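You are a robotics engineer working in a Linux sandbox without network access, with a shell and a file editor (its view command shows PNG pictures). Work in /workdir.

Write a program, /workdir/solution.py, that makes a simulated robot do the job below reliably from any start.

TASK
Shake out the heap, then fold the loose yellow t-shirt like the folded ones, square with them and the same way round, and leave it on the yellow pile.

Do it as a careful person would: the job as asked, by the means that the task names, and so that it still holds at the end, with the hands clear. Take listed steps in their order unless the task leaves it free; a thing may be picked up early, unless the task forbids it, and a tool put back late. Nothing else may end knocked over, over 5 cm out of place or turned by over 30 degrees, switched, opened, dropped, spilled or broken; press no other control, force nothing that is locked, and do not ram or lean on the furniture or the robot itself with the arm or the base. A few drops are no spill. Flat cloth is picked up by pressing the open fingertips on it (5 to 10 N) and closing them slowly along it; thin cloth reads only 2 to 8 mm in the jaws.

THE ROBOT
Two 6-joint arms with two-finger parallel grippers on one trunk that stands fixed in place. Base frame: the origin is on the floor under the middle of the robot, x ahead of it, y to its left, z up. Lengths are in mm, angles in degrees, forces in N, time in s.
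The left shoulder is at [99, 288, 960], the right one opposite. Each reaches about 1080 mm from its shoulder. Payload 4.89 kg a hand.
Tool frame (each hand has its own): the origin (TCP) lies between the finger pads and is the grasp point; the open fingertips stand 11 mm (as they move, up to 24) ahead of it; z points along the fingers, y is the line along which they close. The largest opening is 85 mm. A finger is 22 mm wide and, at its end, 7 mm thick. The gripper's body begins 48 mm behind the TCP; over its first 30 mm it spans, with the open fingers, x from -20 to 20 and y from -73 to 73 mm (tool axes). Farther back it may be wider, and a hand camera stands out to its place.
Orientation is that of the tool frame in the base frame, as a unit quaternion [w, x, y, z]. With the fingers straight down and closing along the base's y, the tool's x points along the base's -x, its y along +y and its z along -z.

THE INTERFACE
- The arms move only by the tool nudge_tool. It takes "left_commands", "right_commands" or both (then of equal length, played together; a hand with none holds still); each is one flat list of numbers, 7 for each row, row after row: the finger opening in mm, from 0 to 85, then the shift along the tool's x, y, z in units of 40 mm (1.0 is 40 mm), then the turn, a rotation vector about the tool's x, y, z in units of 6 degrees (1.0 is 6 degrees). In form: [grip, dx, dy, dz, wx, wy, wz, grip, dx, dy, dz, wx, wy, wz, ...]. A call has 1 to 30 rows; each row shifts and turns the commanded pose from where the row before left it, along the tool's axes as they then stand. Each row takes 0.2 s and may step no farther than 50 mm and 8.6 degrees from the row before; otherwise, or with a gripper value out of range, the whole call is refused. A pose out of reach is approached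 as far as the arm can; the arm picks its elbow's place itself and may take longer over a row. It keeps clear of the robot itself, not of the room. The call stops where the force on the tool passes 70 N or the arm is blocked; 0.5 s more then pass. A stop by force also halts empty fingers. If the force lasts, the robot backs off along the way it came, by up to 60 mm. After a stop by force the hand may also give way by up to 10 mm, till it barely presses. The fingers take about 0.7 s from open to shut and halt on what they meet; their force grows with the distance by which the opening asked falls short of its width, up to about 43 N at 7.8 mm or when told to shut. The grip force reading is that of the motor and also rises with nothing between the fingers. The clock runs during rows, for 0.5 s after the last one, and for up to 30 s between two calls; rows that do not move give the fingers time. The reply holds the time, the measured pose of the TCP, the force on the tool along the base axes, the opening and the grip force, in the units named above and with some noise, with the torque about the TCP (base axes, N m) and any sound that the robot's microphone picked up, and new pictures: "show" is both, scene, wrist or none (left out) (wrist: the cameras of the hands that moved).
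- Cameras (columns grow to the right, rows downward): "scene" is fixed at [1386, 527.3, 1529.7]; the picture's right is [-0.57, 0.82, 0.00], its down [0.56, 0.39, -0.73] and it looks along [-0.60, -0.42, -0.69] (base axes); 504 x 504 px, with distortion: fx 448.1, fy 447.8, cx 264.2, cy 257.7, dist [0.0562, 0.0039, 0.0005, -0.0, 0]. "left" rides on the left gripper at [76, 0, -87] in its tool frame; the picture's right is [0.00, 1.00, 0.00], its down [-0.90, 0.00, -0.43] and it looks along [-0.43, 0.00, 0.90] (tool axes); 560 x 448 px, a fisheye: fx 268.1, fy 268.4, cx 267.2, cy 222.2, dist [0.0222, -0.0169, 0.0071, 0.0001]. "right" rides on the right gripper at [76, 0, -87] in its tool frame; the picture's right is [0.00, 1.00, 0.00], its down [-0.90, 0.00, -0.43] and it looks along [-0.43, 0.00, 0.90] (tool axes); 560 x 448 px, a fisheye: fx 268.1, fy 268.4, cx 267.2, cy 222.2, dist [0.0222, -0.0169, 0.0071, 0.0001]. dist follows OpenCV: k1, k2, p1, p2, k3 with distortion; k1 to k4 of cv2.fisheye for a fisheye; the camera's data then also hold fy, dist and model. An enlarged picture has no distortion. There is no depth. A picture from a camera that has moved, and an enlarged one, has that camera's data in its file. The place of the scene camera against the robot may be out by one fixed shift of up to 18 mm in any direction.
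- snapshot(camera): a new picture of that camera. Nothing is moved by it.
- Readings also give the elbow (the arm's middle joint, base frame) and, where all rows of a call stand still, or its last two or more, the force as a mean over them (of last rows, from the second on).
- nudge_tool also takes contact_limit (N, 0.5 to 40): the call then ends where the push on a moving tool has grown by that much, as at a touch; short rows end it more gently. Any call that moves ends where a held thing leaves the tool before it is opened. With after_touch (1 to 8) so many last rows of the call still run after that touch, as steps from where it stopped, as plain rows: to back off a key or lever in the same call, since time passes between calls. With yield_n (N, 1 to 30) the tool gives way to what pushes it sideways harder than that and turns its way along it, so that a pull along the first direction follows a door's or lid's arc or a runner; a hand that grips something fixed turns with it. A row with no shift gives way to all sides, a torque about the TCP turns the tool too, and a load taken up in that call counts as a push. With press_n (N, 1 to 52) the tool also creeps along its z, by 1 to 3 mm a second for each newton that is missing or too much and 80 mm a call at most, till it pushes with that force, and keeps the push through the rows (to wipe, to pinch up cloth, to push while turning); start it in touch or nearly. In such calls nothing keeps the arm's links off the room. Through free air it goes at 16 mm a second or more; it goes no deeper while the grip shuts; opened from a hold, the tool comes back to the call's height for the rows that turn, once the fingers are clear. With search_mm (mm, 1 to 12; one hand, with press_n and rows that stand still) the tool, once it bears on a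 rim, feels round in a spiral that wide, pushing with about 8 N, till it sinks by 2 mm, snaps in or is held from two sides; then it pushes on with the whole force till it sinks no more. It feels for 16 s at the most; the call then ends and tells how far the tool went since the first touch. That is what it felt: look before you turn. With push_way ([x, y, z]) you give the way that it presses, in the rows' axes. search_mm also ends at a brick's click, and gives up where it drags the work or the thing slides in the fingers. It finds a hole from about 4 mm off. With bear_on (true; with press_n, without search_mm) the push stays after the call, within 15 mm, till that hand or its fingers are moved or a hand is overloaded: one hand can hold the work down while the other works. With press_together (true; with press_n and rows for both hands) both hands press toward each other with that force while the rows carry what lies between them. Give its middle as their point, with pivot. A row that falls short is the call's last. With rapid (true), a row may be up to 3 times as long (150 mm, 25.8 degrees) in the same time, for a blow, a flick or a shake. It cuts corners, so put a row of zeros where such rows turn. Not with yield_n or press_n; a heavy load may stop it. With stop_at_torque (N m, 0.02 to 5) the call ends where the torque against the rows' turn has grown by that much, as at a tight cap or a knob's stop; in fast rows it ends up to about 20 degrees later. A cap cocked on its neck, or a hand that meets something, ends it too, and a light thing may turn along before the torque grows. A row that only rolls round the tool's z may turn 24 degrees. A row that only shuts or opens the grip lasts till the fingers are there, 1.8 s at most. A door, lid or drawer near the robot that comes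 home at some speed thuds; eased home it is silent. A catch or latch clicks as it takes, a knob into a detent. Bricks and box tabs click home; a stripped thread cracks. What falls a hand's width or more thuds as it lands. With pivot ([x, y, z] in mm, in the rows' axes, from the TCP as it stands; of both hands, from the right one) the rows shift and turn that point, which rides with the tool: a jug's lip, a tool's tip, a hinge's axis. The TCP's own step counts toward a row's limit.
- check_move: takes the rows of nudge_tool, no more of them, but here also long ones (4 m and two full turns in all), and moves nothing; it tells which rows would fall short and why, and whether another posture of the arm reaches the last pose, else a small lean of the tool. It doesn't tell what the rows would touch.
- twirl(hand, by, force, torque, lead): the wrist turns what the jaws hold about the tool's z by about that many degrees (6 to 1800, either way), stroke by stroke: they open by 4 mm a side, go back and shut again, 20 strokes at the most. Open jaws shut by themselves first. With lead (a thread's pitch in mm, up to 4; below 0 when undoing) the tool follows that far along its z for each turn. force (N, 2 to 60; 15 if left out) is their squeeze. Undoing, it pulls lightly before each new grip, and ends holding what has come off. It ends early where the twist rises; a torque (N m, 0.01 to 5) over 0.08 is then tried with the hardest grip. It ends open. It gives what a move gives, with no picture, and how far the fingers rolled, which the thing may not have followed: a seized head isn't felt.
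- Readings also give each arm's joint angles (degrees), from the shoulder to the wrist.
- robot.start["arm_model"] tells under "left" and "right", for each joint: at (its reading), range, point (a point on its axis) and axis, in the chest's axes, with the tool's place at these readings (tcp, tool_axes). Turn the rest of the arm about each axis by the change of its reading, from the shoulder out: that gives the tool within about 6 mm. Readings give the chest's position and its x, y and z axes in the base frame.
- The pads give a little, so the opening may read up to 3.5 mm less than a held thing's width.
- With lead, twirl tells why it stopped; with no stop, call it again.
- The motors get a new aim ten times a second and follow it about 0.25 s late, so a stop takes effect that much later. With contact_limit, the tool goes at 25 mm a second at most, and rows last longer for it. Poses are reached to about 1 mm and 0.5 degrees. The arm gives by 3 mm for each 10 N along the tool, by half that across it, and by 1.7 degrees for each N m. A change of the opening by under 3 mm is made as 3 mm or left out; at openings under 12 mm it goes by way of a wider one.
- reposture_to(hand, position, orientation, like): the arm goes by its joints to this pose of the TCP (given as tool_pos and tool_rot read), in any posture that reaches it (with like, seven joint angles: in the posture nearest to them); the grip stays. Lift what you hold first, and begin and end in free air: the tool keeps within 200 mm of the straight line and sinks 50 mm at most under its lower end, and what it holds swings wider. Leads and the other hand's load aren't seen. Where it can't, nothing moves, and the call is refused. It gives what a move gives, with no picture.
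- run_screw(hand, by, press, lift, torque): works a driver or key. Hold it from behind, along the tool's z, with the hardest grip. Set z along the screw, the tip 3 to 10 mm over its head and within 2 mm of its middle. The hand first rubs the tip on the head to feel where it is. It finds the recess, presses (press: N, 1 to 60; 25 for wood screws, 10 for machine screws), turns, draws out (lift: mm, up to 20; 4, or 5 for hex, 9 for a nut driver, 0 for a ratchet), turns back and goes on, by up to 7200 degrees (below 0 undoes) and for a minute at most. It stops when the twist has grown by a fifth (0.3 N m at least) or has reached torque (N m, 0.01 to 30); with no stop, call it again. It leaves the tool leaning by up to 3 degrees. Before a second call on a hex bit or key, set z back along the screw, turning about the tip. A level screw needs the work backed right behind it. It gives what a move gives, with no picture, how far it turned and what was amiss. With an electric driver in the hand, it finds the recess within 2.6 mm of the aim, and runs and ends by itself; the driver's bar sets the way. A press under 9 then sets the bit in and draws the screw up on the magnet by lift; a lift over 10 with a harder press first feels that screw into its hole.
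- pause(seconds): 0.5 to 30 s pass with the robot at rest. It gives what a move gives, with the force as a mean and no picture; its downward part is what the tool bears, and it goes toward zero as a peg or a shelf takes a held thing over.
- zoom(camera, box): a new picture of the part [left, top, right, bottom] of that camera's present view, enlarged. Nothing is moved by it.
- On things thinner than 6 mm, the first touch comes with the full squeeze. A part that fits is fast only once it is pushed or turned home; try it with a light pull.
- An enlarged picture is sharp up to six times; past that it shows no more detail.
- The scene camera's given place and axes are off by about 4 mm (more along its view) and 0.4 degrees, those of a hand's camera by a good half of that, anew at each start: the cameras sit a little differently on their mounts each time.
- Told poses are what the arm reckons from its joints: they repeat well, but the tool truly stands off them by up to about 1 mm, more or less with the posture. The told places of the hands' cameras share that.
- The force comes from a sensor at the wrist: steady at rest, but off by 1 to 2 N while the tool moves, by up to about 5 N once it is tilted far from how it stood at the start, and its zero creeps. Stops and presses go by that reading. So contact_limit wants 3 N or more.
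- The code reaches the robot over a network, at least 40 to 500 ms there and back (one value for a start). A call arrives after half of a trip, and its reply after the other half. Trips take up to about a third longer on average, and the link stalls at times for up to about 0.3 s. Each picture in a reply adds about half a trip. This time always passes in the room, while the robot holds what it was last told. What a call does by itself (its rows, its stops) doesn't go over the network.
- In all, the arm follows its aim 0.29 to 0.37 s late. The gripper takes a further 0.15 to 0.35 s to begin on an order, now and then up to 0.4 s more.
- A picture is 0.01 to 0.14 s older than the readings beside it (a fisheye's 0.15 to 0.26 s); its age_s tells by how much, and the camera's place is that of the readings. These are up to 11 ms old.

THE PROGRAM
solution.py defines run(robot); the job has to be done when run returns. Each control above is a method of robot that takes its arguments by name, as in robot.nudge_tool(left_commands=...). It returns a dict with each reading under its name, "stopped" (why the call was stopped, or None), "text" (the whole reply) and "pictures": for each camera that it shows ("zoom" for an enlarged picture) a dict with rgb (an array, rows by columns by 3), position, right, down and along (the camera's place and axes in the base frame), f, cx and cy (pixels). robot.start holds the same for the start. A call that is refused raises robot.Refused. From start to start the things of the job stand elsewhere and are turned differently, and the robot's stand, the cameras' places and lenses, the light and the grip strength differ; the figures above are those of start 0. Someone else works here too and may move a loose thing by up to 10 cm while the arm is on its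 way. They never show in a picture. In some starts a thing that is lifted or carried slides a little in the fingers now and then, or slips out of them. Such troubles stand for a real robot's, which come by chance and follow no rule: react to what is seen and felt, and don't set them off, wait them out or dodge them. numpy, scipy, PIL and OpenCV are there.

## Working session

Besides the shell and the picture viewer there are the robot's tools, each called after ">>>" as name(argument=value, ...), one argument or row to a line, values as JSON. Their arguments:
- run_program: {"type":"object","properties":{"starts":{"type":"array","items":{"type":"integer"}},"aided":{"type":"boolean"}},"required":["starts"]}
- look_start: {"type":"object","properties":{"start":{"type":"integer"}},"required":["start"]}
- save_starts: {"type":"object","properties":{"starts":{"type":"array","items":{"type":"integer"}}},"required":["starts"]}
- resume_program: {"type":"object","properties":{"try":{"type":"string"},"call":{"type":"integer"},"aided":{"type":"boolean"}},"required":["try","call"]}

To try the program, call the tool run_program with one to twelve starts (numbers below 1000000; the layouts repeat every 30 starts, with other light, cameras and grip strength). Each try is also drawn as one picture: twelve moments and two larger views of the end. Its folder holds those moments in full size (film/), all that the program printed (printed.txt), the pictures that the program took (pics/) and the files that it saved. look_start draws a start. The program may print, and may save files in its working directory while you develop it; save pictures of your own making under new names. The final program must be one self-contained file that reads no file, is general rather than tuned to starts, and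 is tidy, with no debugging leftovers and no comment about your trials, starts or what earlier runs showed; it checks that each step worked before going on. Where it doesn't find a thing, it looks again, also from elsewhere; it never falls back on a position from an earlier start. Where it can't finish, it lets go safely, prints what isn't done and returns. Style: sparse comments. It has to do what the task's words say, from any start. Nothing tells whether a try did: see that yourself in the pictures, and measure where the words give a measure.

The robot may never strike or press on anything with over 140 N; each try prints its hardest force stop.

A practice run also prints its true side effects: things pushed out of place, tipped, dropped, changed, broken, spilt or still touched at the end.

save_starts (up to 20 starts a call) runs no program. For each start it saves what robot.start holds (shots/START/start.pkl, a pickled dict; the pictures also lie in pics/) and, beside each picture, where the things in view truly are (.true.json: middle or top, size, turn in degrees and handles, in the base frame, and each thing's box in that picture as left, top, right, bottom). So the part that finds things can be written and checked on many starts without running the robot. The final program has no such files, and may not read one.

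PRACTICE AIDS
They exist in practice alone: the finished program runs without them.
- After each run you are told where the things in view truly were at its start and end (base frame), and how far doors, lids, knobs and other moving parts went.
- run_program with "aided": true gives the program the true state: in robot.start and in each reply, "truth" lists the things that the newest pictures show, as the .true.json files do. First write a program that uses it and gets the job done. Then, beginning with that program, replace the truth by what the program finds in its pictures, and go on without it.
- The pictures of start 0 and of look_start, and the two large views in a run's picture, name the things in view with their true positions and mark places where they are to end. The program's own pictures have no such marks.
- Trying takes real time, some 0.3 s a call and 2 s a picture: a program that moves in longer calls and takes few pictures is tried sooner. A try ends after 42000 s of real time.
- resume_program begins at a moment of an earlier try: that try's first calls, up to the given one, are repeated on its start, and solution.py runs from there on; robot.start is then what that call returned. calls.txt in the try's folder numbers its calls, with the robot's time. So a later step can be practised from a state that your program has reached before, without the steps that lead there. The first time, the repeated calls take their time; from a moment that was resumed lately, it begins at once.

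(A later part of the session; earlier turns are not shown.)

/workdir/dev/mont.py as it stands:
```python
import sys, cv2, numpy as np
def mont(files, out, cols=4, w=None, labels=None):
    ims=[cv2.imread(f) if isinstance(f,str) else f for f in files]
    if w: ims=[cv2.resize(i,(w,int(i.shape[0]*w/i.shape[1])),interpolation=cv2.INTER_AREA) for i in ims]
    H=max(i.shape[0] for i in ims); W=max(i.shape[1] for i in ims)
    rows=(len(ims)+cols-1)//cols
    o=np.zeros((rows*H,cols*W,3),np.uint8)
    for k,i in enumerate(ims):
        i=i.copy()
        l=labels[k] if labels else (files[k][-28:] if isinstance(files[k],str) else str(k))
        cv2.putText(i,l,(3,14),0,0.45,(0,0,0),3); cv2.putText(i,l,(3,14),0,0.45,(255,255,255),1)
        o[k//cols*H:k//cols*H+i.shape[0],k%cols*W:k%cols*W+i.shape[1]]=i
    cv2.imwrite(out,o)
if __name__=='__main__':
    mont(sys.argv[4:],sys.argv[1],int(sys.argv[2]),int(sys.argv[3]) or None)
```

View /workdir/view/m1.png

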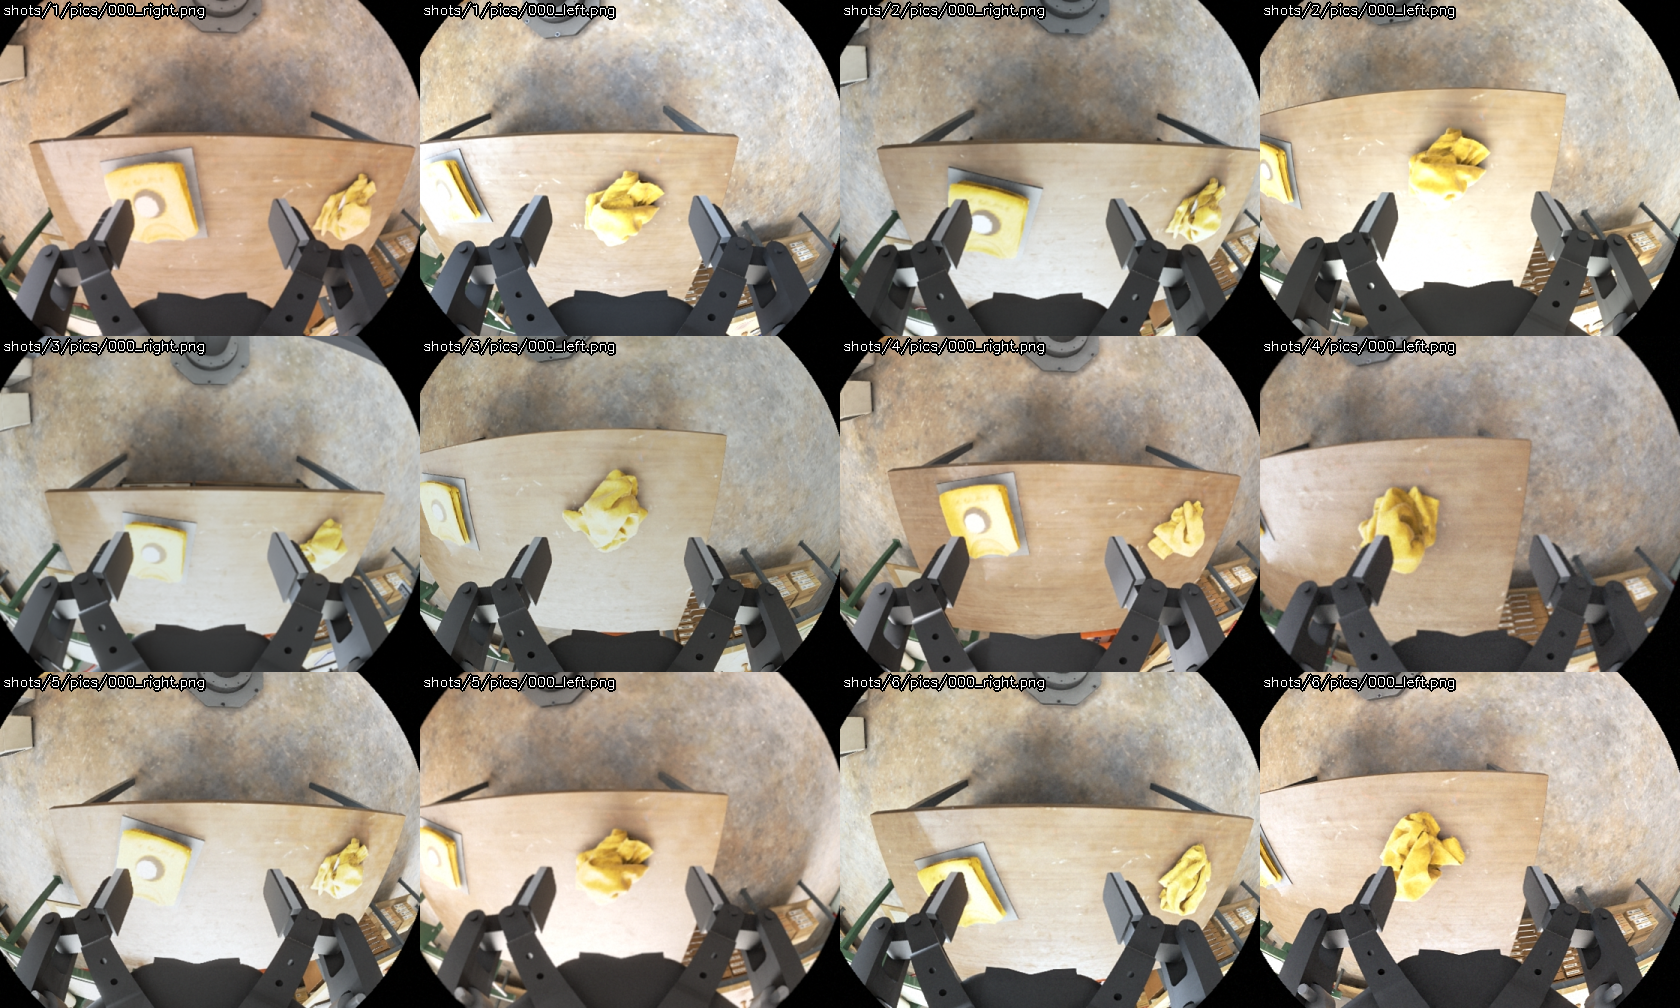

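```bash
cd /workdir && cat > dev/base.py <<'E'
import time
import numpy as np
import cv2
from scipy.spatial.transform import Rotation as Rot

HANDS = ("left", "right")


def unit(v):
    v = np.asarray(v, float)
    return v / np.linalg.norm(v)


def project(cam, pts):
    d = np.asarray(pts, float) - cam["position"]
    x, y, z = d @ cam["right"], d @ cam["down"], d @ cam["along"]
    k = cam.get("dist")
    if cam.get("model") == "fisheye":
        r = np.hypot(x, y) + 1e-9
        t = np.arctan2(r, z)
        s = t * (1 + k[0] * t**2 + k[1] * t**4 + k[2] * t**6 + k[3] * t**8) / r
        u, v = x * s, y * s
    else:
        z = np.maximum(z, 1e-3)
        u, v = x / z, y / z
        if k is not None:
            q = np.minimum(u * u + v * v, 4.0)
            s = 1 + k[0] * q + k[1] * q * q + k[4] * q**3
            u, v = (u * s + 2 * k[2] * u * v + k[3] * (q + 2 * u * u),
                    v * s + k[2] * (q + 2 * v * v) + 2 * k[3] * u * v)
    return np.stack([cam["cx"] + cam["f"] * u, cam["cy"] + cam.get("fy", cam["f"]) * v], -1)


def rays(cam, px):
    px = np.asarray(px, float)
    u = (px[..., 0] - cam["cx"]) / cam["f"]
    v = (px[..., 1] - cam["cy"]) / cam.get("fy", cam["f"])
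    k = cam.get("dist")
    w = np.ones_like(u)
    if cam.get("model") == "fisheye":
        r = np.hypot(u, v) + 1e-9
        t = r.copy()
        for _ in range(6):
            t = r / (1 + k[0] * t**2 + k[1] * t**4 + k[2] * t**6 + k[3] * t**8)
        u, v, w = u / r * np.sin(t), v / r * np.sin(t), np.cos(t)
    elif k is not None:
        u0, v0 = u, v
        for _ in range(6):
            q = u * u + v * v
            s = 1 + k[0] * q + k[1] * q * q + k[4] * q**3
            u, v = ((u0 - 2 * k[2] * u * v - k[3] * (q + 2 * u * u)) / s,
                    (v0 - k[2] * (q + 2 * v * v) - 2 * k[3] * u * v) / s)
    d = u[..., None] * cam["right"] + v[..., None] * cam["down"] + w[..., None] * cam["along"]
    return d / np.linalg.norm(d, axis=-1, keepdims=True)


def on_plane(cam, px, z):
    d = rays(cam, px)
    return cam["position"] + d * ((z - cam["position"][2]) / d[..., 2:3])


def tool_frame(z, y):
    z = unit(z)
    y = unit(np.asarray(y, float) - z * (z @ y))
    return np.stack([np.cross(y, z), y, z], 1)


DOWN = tool_frame([0, 0, -1], [0, 1, 0])


class Arms:
    def __init__(self, robot):
        self.robot = robot
        self.state = robot.start
        self.grip = {h: 85.0 if self.state[h + "_finger_gap"] > 40 else 0.0 for h in HANDS}

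    def pos(self, h):
        return np.array(self.state[h + "_tool_pos"], float)

    def rot(self, h):
        w, x, y, z = self.state[h + "_tool_rot"]
        return Rot.from_quat([x, y, z, w]).as_matrix()

    def rows(self, h, path):
        p, R = self.pos(h), self.rot(h)
        out = []
        for q, S, g in path:
            out += [float(g), *(R.T @ (q - p) / 40), *(Rot.from_matrix(R.T @ S).as_rotvec(degrees=True) / 6)]
            p, R = q, S
        return [float(v) for v in out]

    def send(self, paths, **kw):
        t = time.time()
        t0 = self.state["time"]
        self.state = self.robot.nudge_tool(**{h + "_commands": self.rows(h, p) for h, p in paths.items()}, **kw)
        for h, p in paths.items():
            self.grip[h] = p[-1][2]
        s = self.state
        print("call n=%d sim %.1f->%.1f real %.1f" % (len(p), t0, s["time"], time.time() - t), s["stopped"],
              *[(h[0], s[h + "_tool_pos"], s[h + "_ft_force"], s[h + "_finger_gap"]) for h in paths], flush=True)
        return s

    def line(self, h, p, R, n, g=None, start=None):
        p0, R0 = start or (self.pos(h), self.rot(h))
        p = p0 if p is None else np.asarray(p, float)
        w = np.zeros(3) if R is None else Rot.from_matrix(R0.T @ R).as_rotvec()
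        g = self.grip[h] if g is None else g
        return [(p0 + (p - p0) * s, R0 @ Rot.from_rotvec(w * s).as_matrix(), g) for s in np.arange(1, n + 1) / n]

    def move(self, step=48.0, turn=8.3, n=1, show=None, **goals):
        kw = {k: goals.pop(k) for k in list(goals) if k not in HANDS}
        goals = {h: (tuple(g) + (None,))[:3] for h, g in goals.items()}
        for h, (p, R, g) in goals.items():
            if p is not None:
                n = max(n, int(np.ceil(np.linalg.norm(p - self.pos(h)) / step)))
            if R is not None:
                n = max(n, int(np.ceil(np.degrees(Rot.from_matrix(self.rot(h).T @ R).magnitude()) / turn)))
        paths = {h: self.line(h, p, R, n, g) for h, (p, R, g) in goals.items()}
        for i in range(0, n, 30):
            last = i + 30 >= n
            s = self.send({h: p[i:i + 30] for h, p in paths.items()}, **kw, **({"show": show} if show and last else {}))
            if s["stopped"]:
                break
        return s
E
cat > dev/t.py <<'E'
import sys; sys.path.insert(0,'/workdir/dev')
from base import *
import pickle
def ortho(cam,z=740,x0=450,x1=1500,y0=-800,y1=800,res=2):
    X,Y=np.meshgrid(np.arange(x1,x0,-res),np.arange(y1,y0,-res),indexing='ij')
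    px=project(cam,np.stack([X,Y,np.full_like(X,z)],-1)).astype(np.float32)
    o=cv2.remap(cam['rgb'][...,::-1],px[...,0],px[...,1],cv2.INTER_LINEAR)
    for x in range(500,x1,100): cv2.line(o,(0,(x1-x)//res),(8,(x1-x)//res),(0,0,255)); cv2.putText(o,str(x),(10,(x1-x)//res+4),0,.35,(0,0,255))
    for y in range(y0+100,y1,100): cv2.line(o,((y1-y)//res,o.shape[0]-8),((y1-y)//res,o.shape[0]),(0,0,255)); cv2.putText(o,str(y),((y1-y)//res-12,o.shape[0]-10),0,.35,(0,0,255))
    return o
from mont import mont
ims=[]
for i,c in ((4,'right'),(8,'scene'),(1,'right'),(3,'scene')):
    d=pickle.load(open(f'shots/{i}/start.pkl','rb'))
    ims.append(ortho(d['pictures'][c]))
mont(ims,'view/m1.png',2)
E
python3 dev/t.py
cat > dev/exp.py <<'E'

def shirt(s):
    return [t for t in s.get("truth", []) if t["name"] == "yellow t-shirt"]

def run(robot):
    A = Arms(robot)
    s = robot.start
    print(s.keys()); print(s["truth"])
    T = s["truth"]["things"] if isinstance(s["truth"], dict) else s["truth"]
    pile = [t for t in T if t["name"].startswith("folded")][0]["centre"]
    c = np.array([t for t in T if t["name"] == "yellow t-shirt"][0]["centre"])
    A.move(left=([c[0], c[1], 950], DOWN), right=([pile[0] - 40, pile[1], 960], DOWN), show="both")
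    t = time.time()
    z = robot.zoom(camera="right", box=[150, 60, 400, 310]); print("zoom", time.time() - t, z["time"] if "time" in z else None, {k: v for k, v in z["pictures"]["zoom"].items() if k != "rgb"}, z["pictures"]["zoom"]["rgb"].shape)
    z = robot.zoom(camera="left", box=[150, 60, 400, 310])
    A.move(left=([c[0], c[1], 800], DOWN), right=([500, -200, 1100], DOWN))
    A.move(left=(None, None, 0))
    print(A.state["text"])
    A.move(left=([c[0], c[1], 1400], DOWN), show="both")
    print(A.state["truth"])
    R = tool_frame([0.3, 1, -0.2], [-1, 0, 0]) 
    A.move(right=([650, -150, 1100], R), show="both")
    print(A.state["text"])
E
cat dev/base.py dev/exp.py > solution.py
```

```text
(no output)
```

View /workdir/view/m1.png

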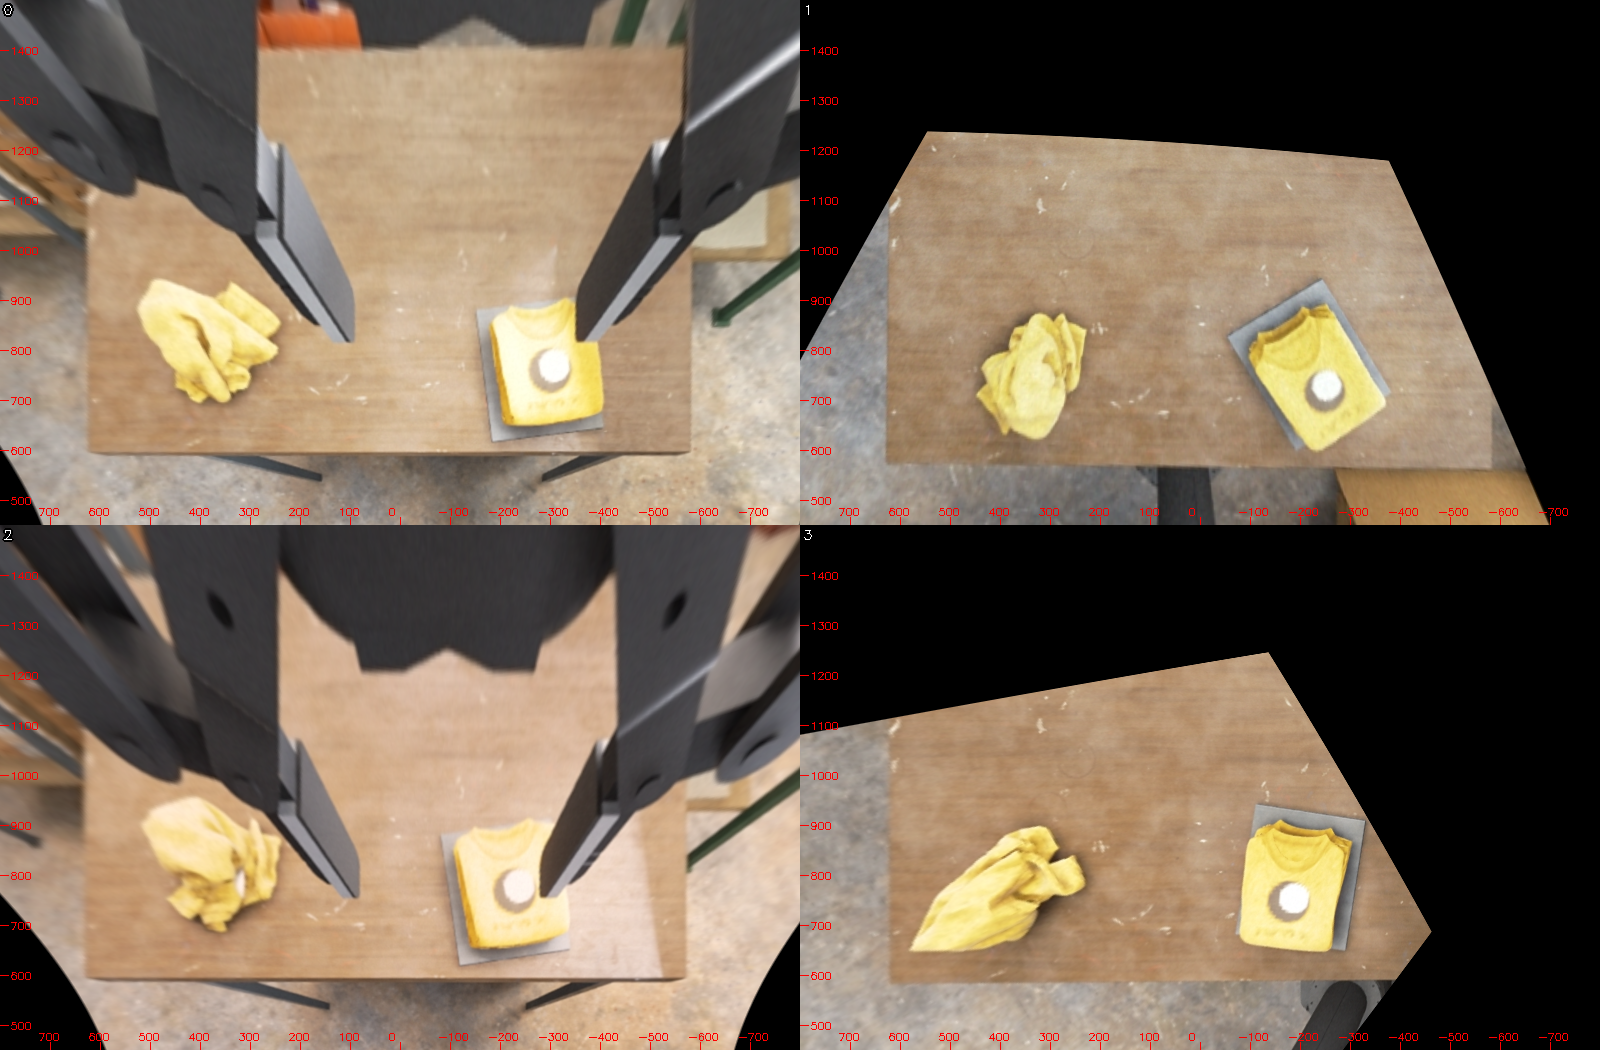

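>>> run_program(
  starts=[1],
  aided=true,
)

```text
start 1: the program ran to its end; ended at 19 s after 7 calls; force stops 0; side effects: club tee is still touched; picture: runs/003_start1/film.png
truly, at the start (base frame, mm): yellow pile top [747.0, -98.0, 808.0], turned -82.0 degrees; yellow t-shirt middle [794.0, 331.0, 772.0], its own corners (two of the hem, then the upper outer ends) [[879.0, 346.0, 742.0], [802.0, 327.0, 741.0], [746.0, 429.0, 741.0], [851.0, 257.0, 741.0]], the middle of its top edge [704.0, 358.0, 742.0], 21% lying open; folded yellow t-shirt middle [759.0, -213.0, 777.0], turned -80.0 degrees; folded yellow t-shirt middle [770.0, -201.0, 756.0], turned -83.0 degrees; shirt board middle [763.0, -207.0, 743.0], turned -82.0 degrees
truly, at the end (base frame, mm): yellow pile top [747.0, -98.0, 808.0], turned -82.0 degrees; yellow t-shirt middle [800.0, 332.0, 1173.0], its own corners (two of the hem, then the upper outer ends) [[854.0, 376.0, 1103.0], [823.0, 328.0, 1154.0], [743.0, 374.0, 1114.0], [872.0, 310.0, 1007.0]], the middle of its top edge [705.0, 334.0, 1123.0], 12% lying open; folded yellow t-shirt middle [759.0, -213.0, 777.0], turned -80.0 degrees; folded yellow t-shirt middle [770.0, -201.0, 756.0], turned -83.0 degrees; shirt board middle [763.0, -207.0, 743.0], turned -82.0 degrees
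 0.0, 0.03]
left_finger_gap: 9.9
left_grip_force: 28.7
left_joint angles: [-3.4, 45.2, 0.0, 78.7, 124.2, 90.2, -3.3]
left_elbow: [361.0, 431.0, 1260.0]
right_tool_pos: [499.9, -200.9, 1099.3]
right_tool_rot: [0.003, 0.0, 1.0, 0.001]
right_ft_force: [-0.1, 0.3, -0.3]
right_mean force: [-0.24, 0.09, -0.56]
right_moment: [-0.03, -0.03, 0.02]
right_finger_gap: 85.1
right_grip_force: 0.0
right_joint angles: [10.6, -2.4, 0.0, 98.8, 96.7, 90.0, 10.7]
right_elbow: [41.1, -416.0, 1385.1]
left joints allow a turn about the tool's z of: [170.0, -170.0]
chest position: [-0.0, 0.0, 960.1]
chest axes: [[1.0, 0.0, 0.0], [0.0, 1.0, 0.0], [0.0, 0.0, 1.0]]
call n=13 sim 11.8->14.8 real 86.0 None ('l', [795.2, 332.7, 1240.3], [0.4, 0.1, -0.1], 9.9)
[{'name': 'yellow pile', 'top': [747.0, -98.0, 808.0], 'size': [380.0, 240.0], 'yaw': -82.0}, {'name': 'yellow t-shirt', 'centre': [800.0, 332.0, 1173.0], 'corners': [[704.0, 372.0, 1138.0], [717.0, 310.0, 1153.0], [894.0, 312.0, 1022.0], [859.0, 395.0, 1127.0]], 'top_z': 1269.0, 'own_corners': [[856.0, 376.0, 1103.0], [822.0, 328.0, 1154.0], [743.0, 374.0, 1113.0], [873.0, 311.0, 1007.0]], 'lies_open': 0.12, 'neck': [706.0, 333.0, 1122.0]}, {'name': 'folded yellow t-shirt', 'centre': [759.0, -213.0, 777.0], 'size': [189.0, 229.0, 21.0], 'yaw': -80.0, 'tilt': 0, 'foot_top_z': [767.0, 788.0]}, {'name': 'folded yellow t-shirt', 'centre': [770.0, -201.0, 756.0], 'size': [189.0, 229.0, 21.0], 'yaw': -83.0, 'tilt': 0, 'foot_top_z': [744.0, 768.0]}, {'name': 'shirt board', 'centre': [763.0, -207.0, 743.0], 'size': [220.0, 260.0, 6.0], 'yaw': -82.0, 'tilt': 0, 'foot_top_z': [740.0, 746.0]}]
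call n=13 sim 14.8->18.5 real 98.5 None ('r', [650.1, -150.4, 1099.5], [3.6, 2.5, 1.4], 85.1)
time: 18.5
left_tool_pos: [795.7, 332.5, 1240.6]
left_tool_rot: [0.0, 0.003, 1.0, -0.001]
left_ft_force: [0.7, -0.6, -0.5]
left_moment: [0.04, 0.1, 0.02]
left_finger_gap: 9.9
left_grip_force: 28.6
left_joint angles: [-3.7, 49.7, 0.0, 1.2, 50.9, 89.9, -4.0]
left_elbow: [384.0, 433.7, 1235.1]
right_tool_pos: [650.1, -150.4, 1099.5]
right_tool_rot: [0.521, -0.478, 0.606, 0.364]
right_ft_force: [3.6, 2.5, 1.4]
right_moment: [-0.27, 0.19, 0.24]
right_finger_gap: 85.1
right_grip_force: 0.1
right_joint angles: [-10.2, 18.2, 0.0, 114.9, 163.5, 13.0, -62.4]
right_elbow: [192.0, -437.0, 1364.1]
right joints allow a turn about the tool's z of: [240.0, -110.0]
chest position: [0.1, 0.0, 960.1]
chest axes: [[1.0, 0.0001, -0.0001], [-0.0001, 1.0, 0.0], [0.0001, 0.0, 1.0]]
```

```bash
cd /workdir && grep -E "^call|^zoom" runs/003_start1/printed.txt; cat runs/003_start1/calls.txt; ls runs/003_start1 runs/003_start1/pics runs/003_start1/film; python3 dev/mont.py view/m1.png 3 560 runs/003_start1/pics/*.png
```

```text
call n=6 sim 0.0->2.9 real 9.8 None ('l', [793.6, 331.3, 950.6], [-0.2, -0.3, 0.1], 85.1) ('r', [718.7, -212.6, 960.6], [0.0, -0.1, 0.2], 85.1)
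zoom 3.3579928874969482 None {'position': array([ 643. , -212.4, 1047.8]), 'right': array([ 1.4e-03,  1.0e+00, -3.0e-04]), 'down': array([ 0.9033, -0.0012,  0.4292]), 'along': array([ 4.292e-01, -9.000e-04, -9.033e-01]), 'f': 484.8, 'cx': 259.1, 'cy': 373.8, 'age_s': 0.221} (560, 560, 3)
call n=6 sim 2.9->7.1 real 35.1 None ('l', [794.9, 330.5, 799.5], [0.1, 0.4, 0.8], 85.1) ('r', [499.9, -201.0, 1099.4], [-0.3, 0.1, -0.2], 85.1)
call n=1 sim 7.1->11.8 real 123.8 None ('l', [794.6, 330.4, 799.4], [-0.2, -0.1, 1.1], 9.9)
call n=13 sim 11.8->14.8 real 86.0 None ('l', [795.2, 332.7, 1240.3], [0.4, 0.1, -0.1], 9.9)
call n=13 sim 14.8->18.5 real 98.5 None ('r', [650.1, -150.4, 1099.5], [3.6, 2.5, 1.4], 85.1)
1 2.9 s nudge_tool
2 3.5 s zoom
3 3.8 s zoom
4 7.1 s nudge_tool
5 11.8 s nudge_tool
6 14.8 s nudge_tool
7 18.5 s nudge_tool
runs/003_start1:
calls.txt
film
film.png
pics
printed.txt
solution.py

runs/003_start1/film:
00_0s.png
01_0s.png
02_3s.png
03_3s.png
04_12s.png
05_12s.png
06_15s.png
07_15s.png
08_18s.png
09_18s.png
10_19s.png
11_19s.png

runs/003_start1/pics:
000_left.json
000_left.png
000_right.json
000_right.png
000_scene.json
000_scene.png
001_left.json
001_left.png
001_right.json
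001_right.png
001_scene.json
001_scene.png
002_zoom.json
002_zoom.png
003_zoom.json
003_zoom.png
007_left.json
007_left.png
007_scene.json
007_scene.png
008_right.json
008_right.png
008_scene.json
008_scene.png
```

View /workdir/runs/003_start1/film.png

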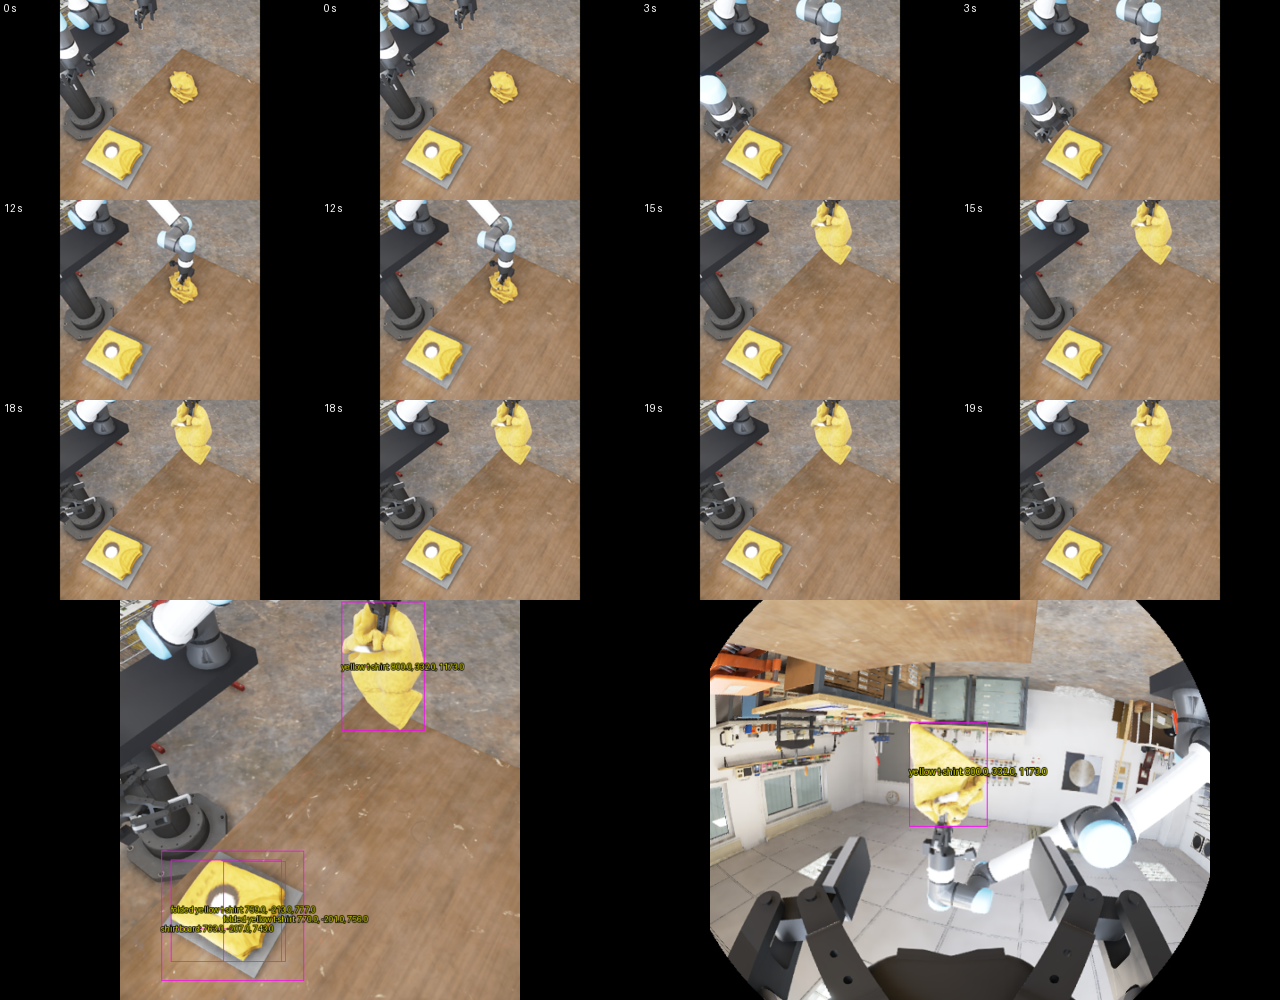

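View /workdir/view/m1.png

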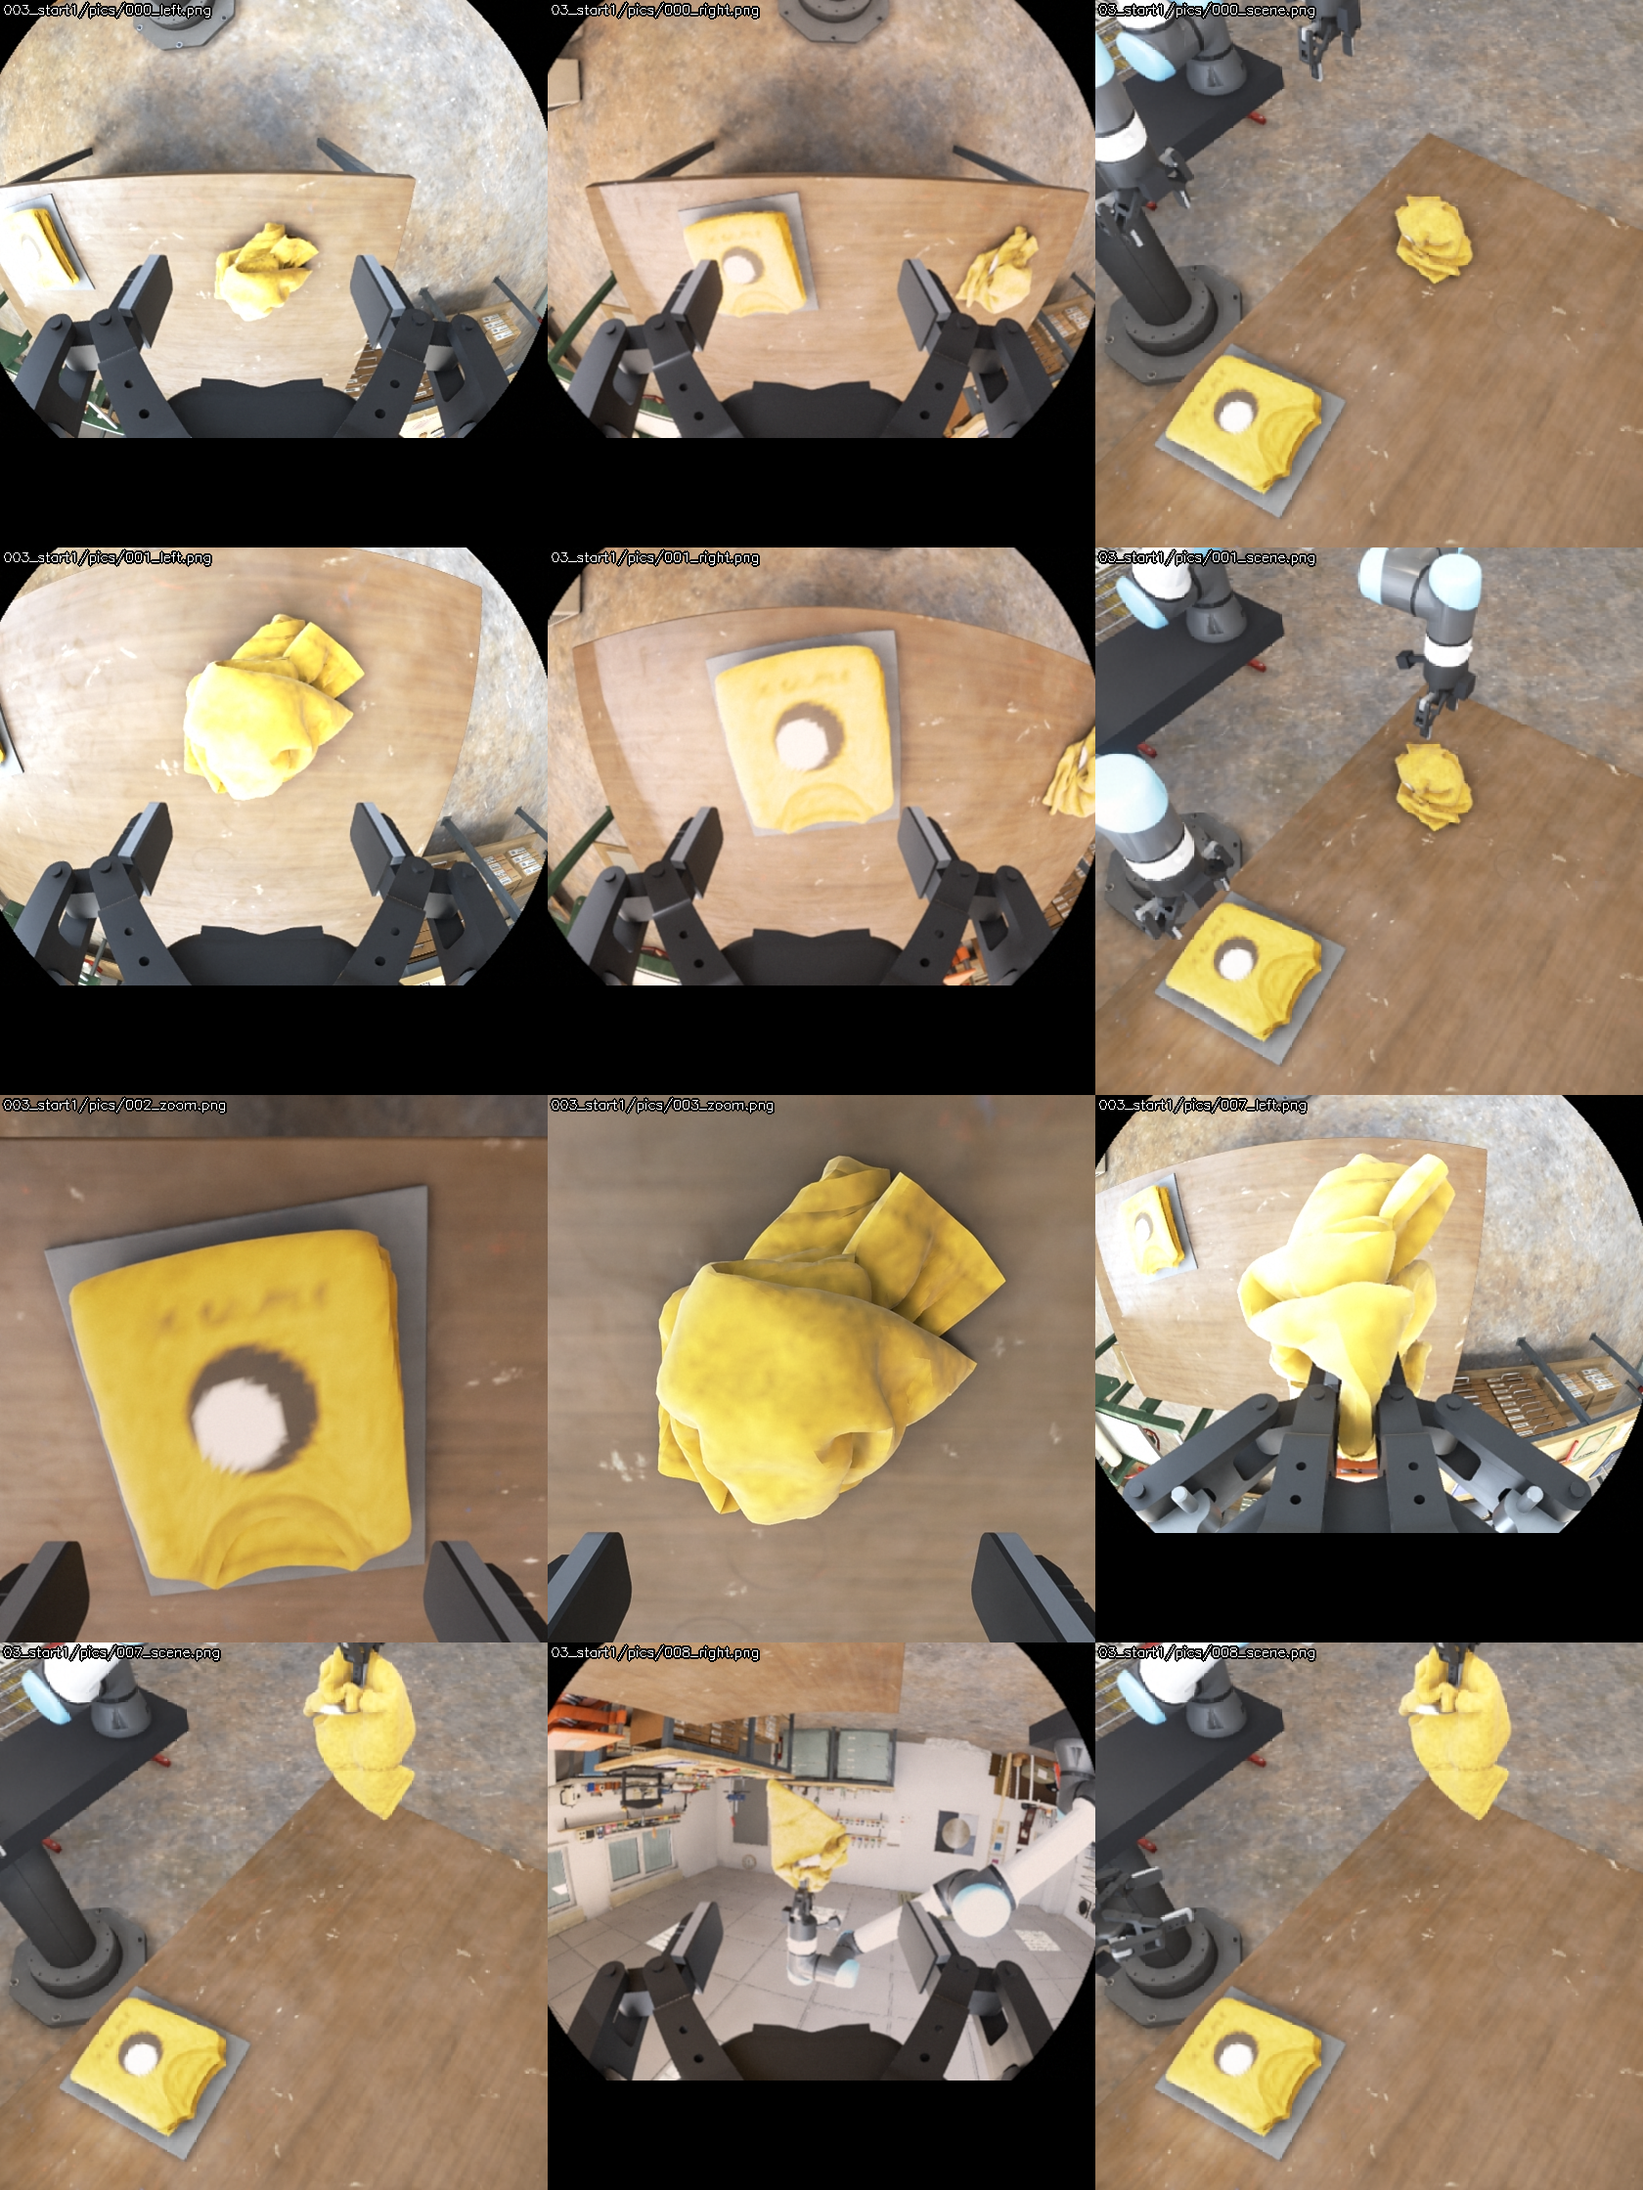

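```bash
cd /workdir && cat > dev/kin.py <<'E'
import numpy as np
def ik(h,p,R):
    """approx UR5e joint angles in the start posture; returns dict"""
    sg = 1 if h=='left' else -1
    b=np.array([60.,420*sg,960.])
    z=R[:,2]
    w=np.asarray(p,float)-242*z-b
    r=np.hypot(w[0],w[1])
    az=np.arctan2(w[1],w[0])+sg*np.arcsin(min(1,133.3/r))
    e=np.array([np.cos(az),np.sin(az),0]); n=np.array([-e[1],e[0],0])
    a=np.cross(z,n); s=np.linalg.norm(a); a/=s
    p4=w-99.7*a
    u,v=p4@e,p4[2]
    d=np.hypot(u,v)
    el=np.degrees(np.arccos(np.clip((d*d-425**2-392.2**2)/(2*425*392.2),-1,1)))
    return dict(az=np.degrees(az),d=d,elbow=el,w2=np.degrees(np.arccos(z@n)),a=a)
if __name__=='__main__':
    import sys; sys.path.insert(0,'dev')
    from base import *
    print(ik('left',[633.7,451,1056.7],DOWN), 'exp -16.6 91.6')
    print(ik('right',[558.5,-49.7,1078.1],DOWN), 'exp 24.2 81')
    print(ik('left',[795.7,332.5,1240.6],DOWN), 'exp -3.7 1.2')
    print(ik('right',[650.1,-150.4,1099.5],tool_frame([0.3,1,-0.2],[-1,0,0])), 'exp -10.2 114.9 w2 13')
E
python3 dev/kin.py
cat > dev/exp.py <<'E'

def run(robot):
    print("wall", time.time() % 10000)
    import os; print(os.getcwd(), os.cpu_count())
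    A = Arms(robot)
    s = robot.start
    T = s["truth"]
    pile = [t for t in T if t["name"] == "yellow pile"][0]["top"]
    c = np.array([t for t in T if t["name"] == "yellow t-shirt"][0]["centre"])
    A.move(left=([740, 260, 1230], DOWN), right=([770, -240, 1080], DOWN), show="wrist")
    robot.zoom(camera="right", box=[150, 40, 390, 280])
    robot.zoom(camera="left", box=[130, 20, 410, 300])
    A.move(left=([c[0], c[1], 870], DOWN, 50))
    p = A.pos("left")
    q = p - [0, 0, 55]
    A.send({"left": [(p - [0, 0, 30], DOWN, 50), (q, DOWN, 50), (q, DOWN, 30), (q, DOWN, 0), (q + [0, 0, 1], DOWN, 0), (q + [0, 0, 2], DOWN, 0), (q + [0, 0, 3], DOWN, 0), (q + [0, 0, 40], DOWN, 0)]})
    print("wall", time.time() % 10000)
E
cat dev/base.py dev/exp.py > solution.py
```

```text
{'az': np.float64(16.50859212369237), 'd': np.float64(570.5655271815226), 'elbow': np.float64(91.52995165846795), 'w2': np.float64(90.0), 'a': array([0.95877713, 0.28415913, 0.        ])} exp -16.6 91.6
{'az': np.float64(24.210528338026563), 'd': np.float64(621.7147900176082), 'elbow': np.float64(81.01167897825044), 'w2': np.float64(90.0), 'a': array([0.91204478, 0.41009063, 0.        ])} exp 24.2 81
{'az': np.float64(3.5825210333090562), 'd': np.float64(817.8453511009129), 'elbow': np.float64(0.0), 'w2': np.float64(90.0), 'a': array([0.99804584, 0.06248605, 0.        ])} exp -3.7 1.2
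{'az': np.float64(-10.156297222043387), 'd': np.float64(441.3951513933751), 'elbow': np.float64(114.75900186421681), 'w2': np.float64(12.645175375954047), 'a': array([ 0.84598142, -0.15155   ,  0.5112221 ])} exp -10.2 114.9 w2 13
```

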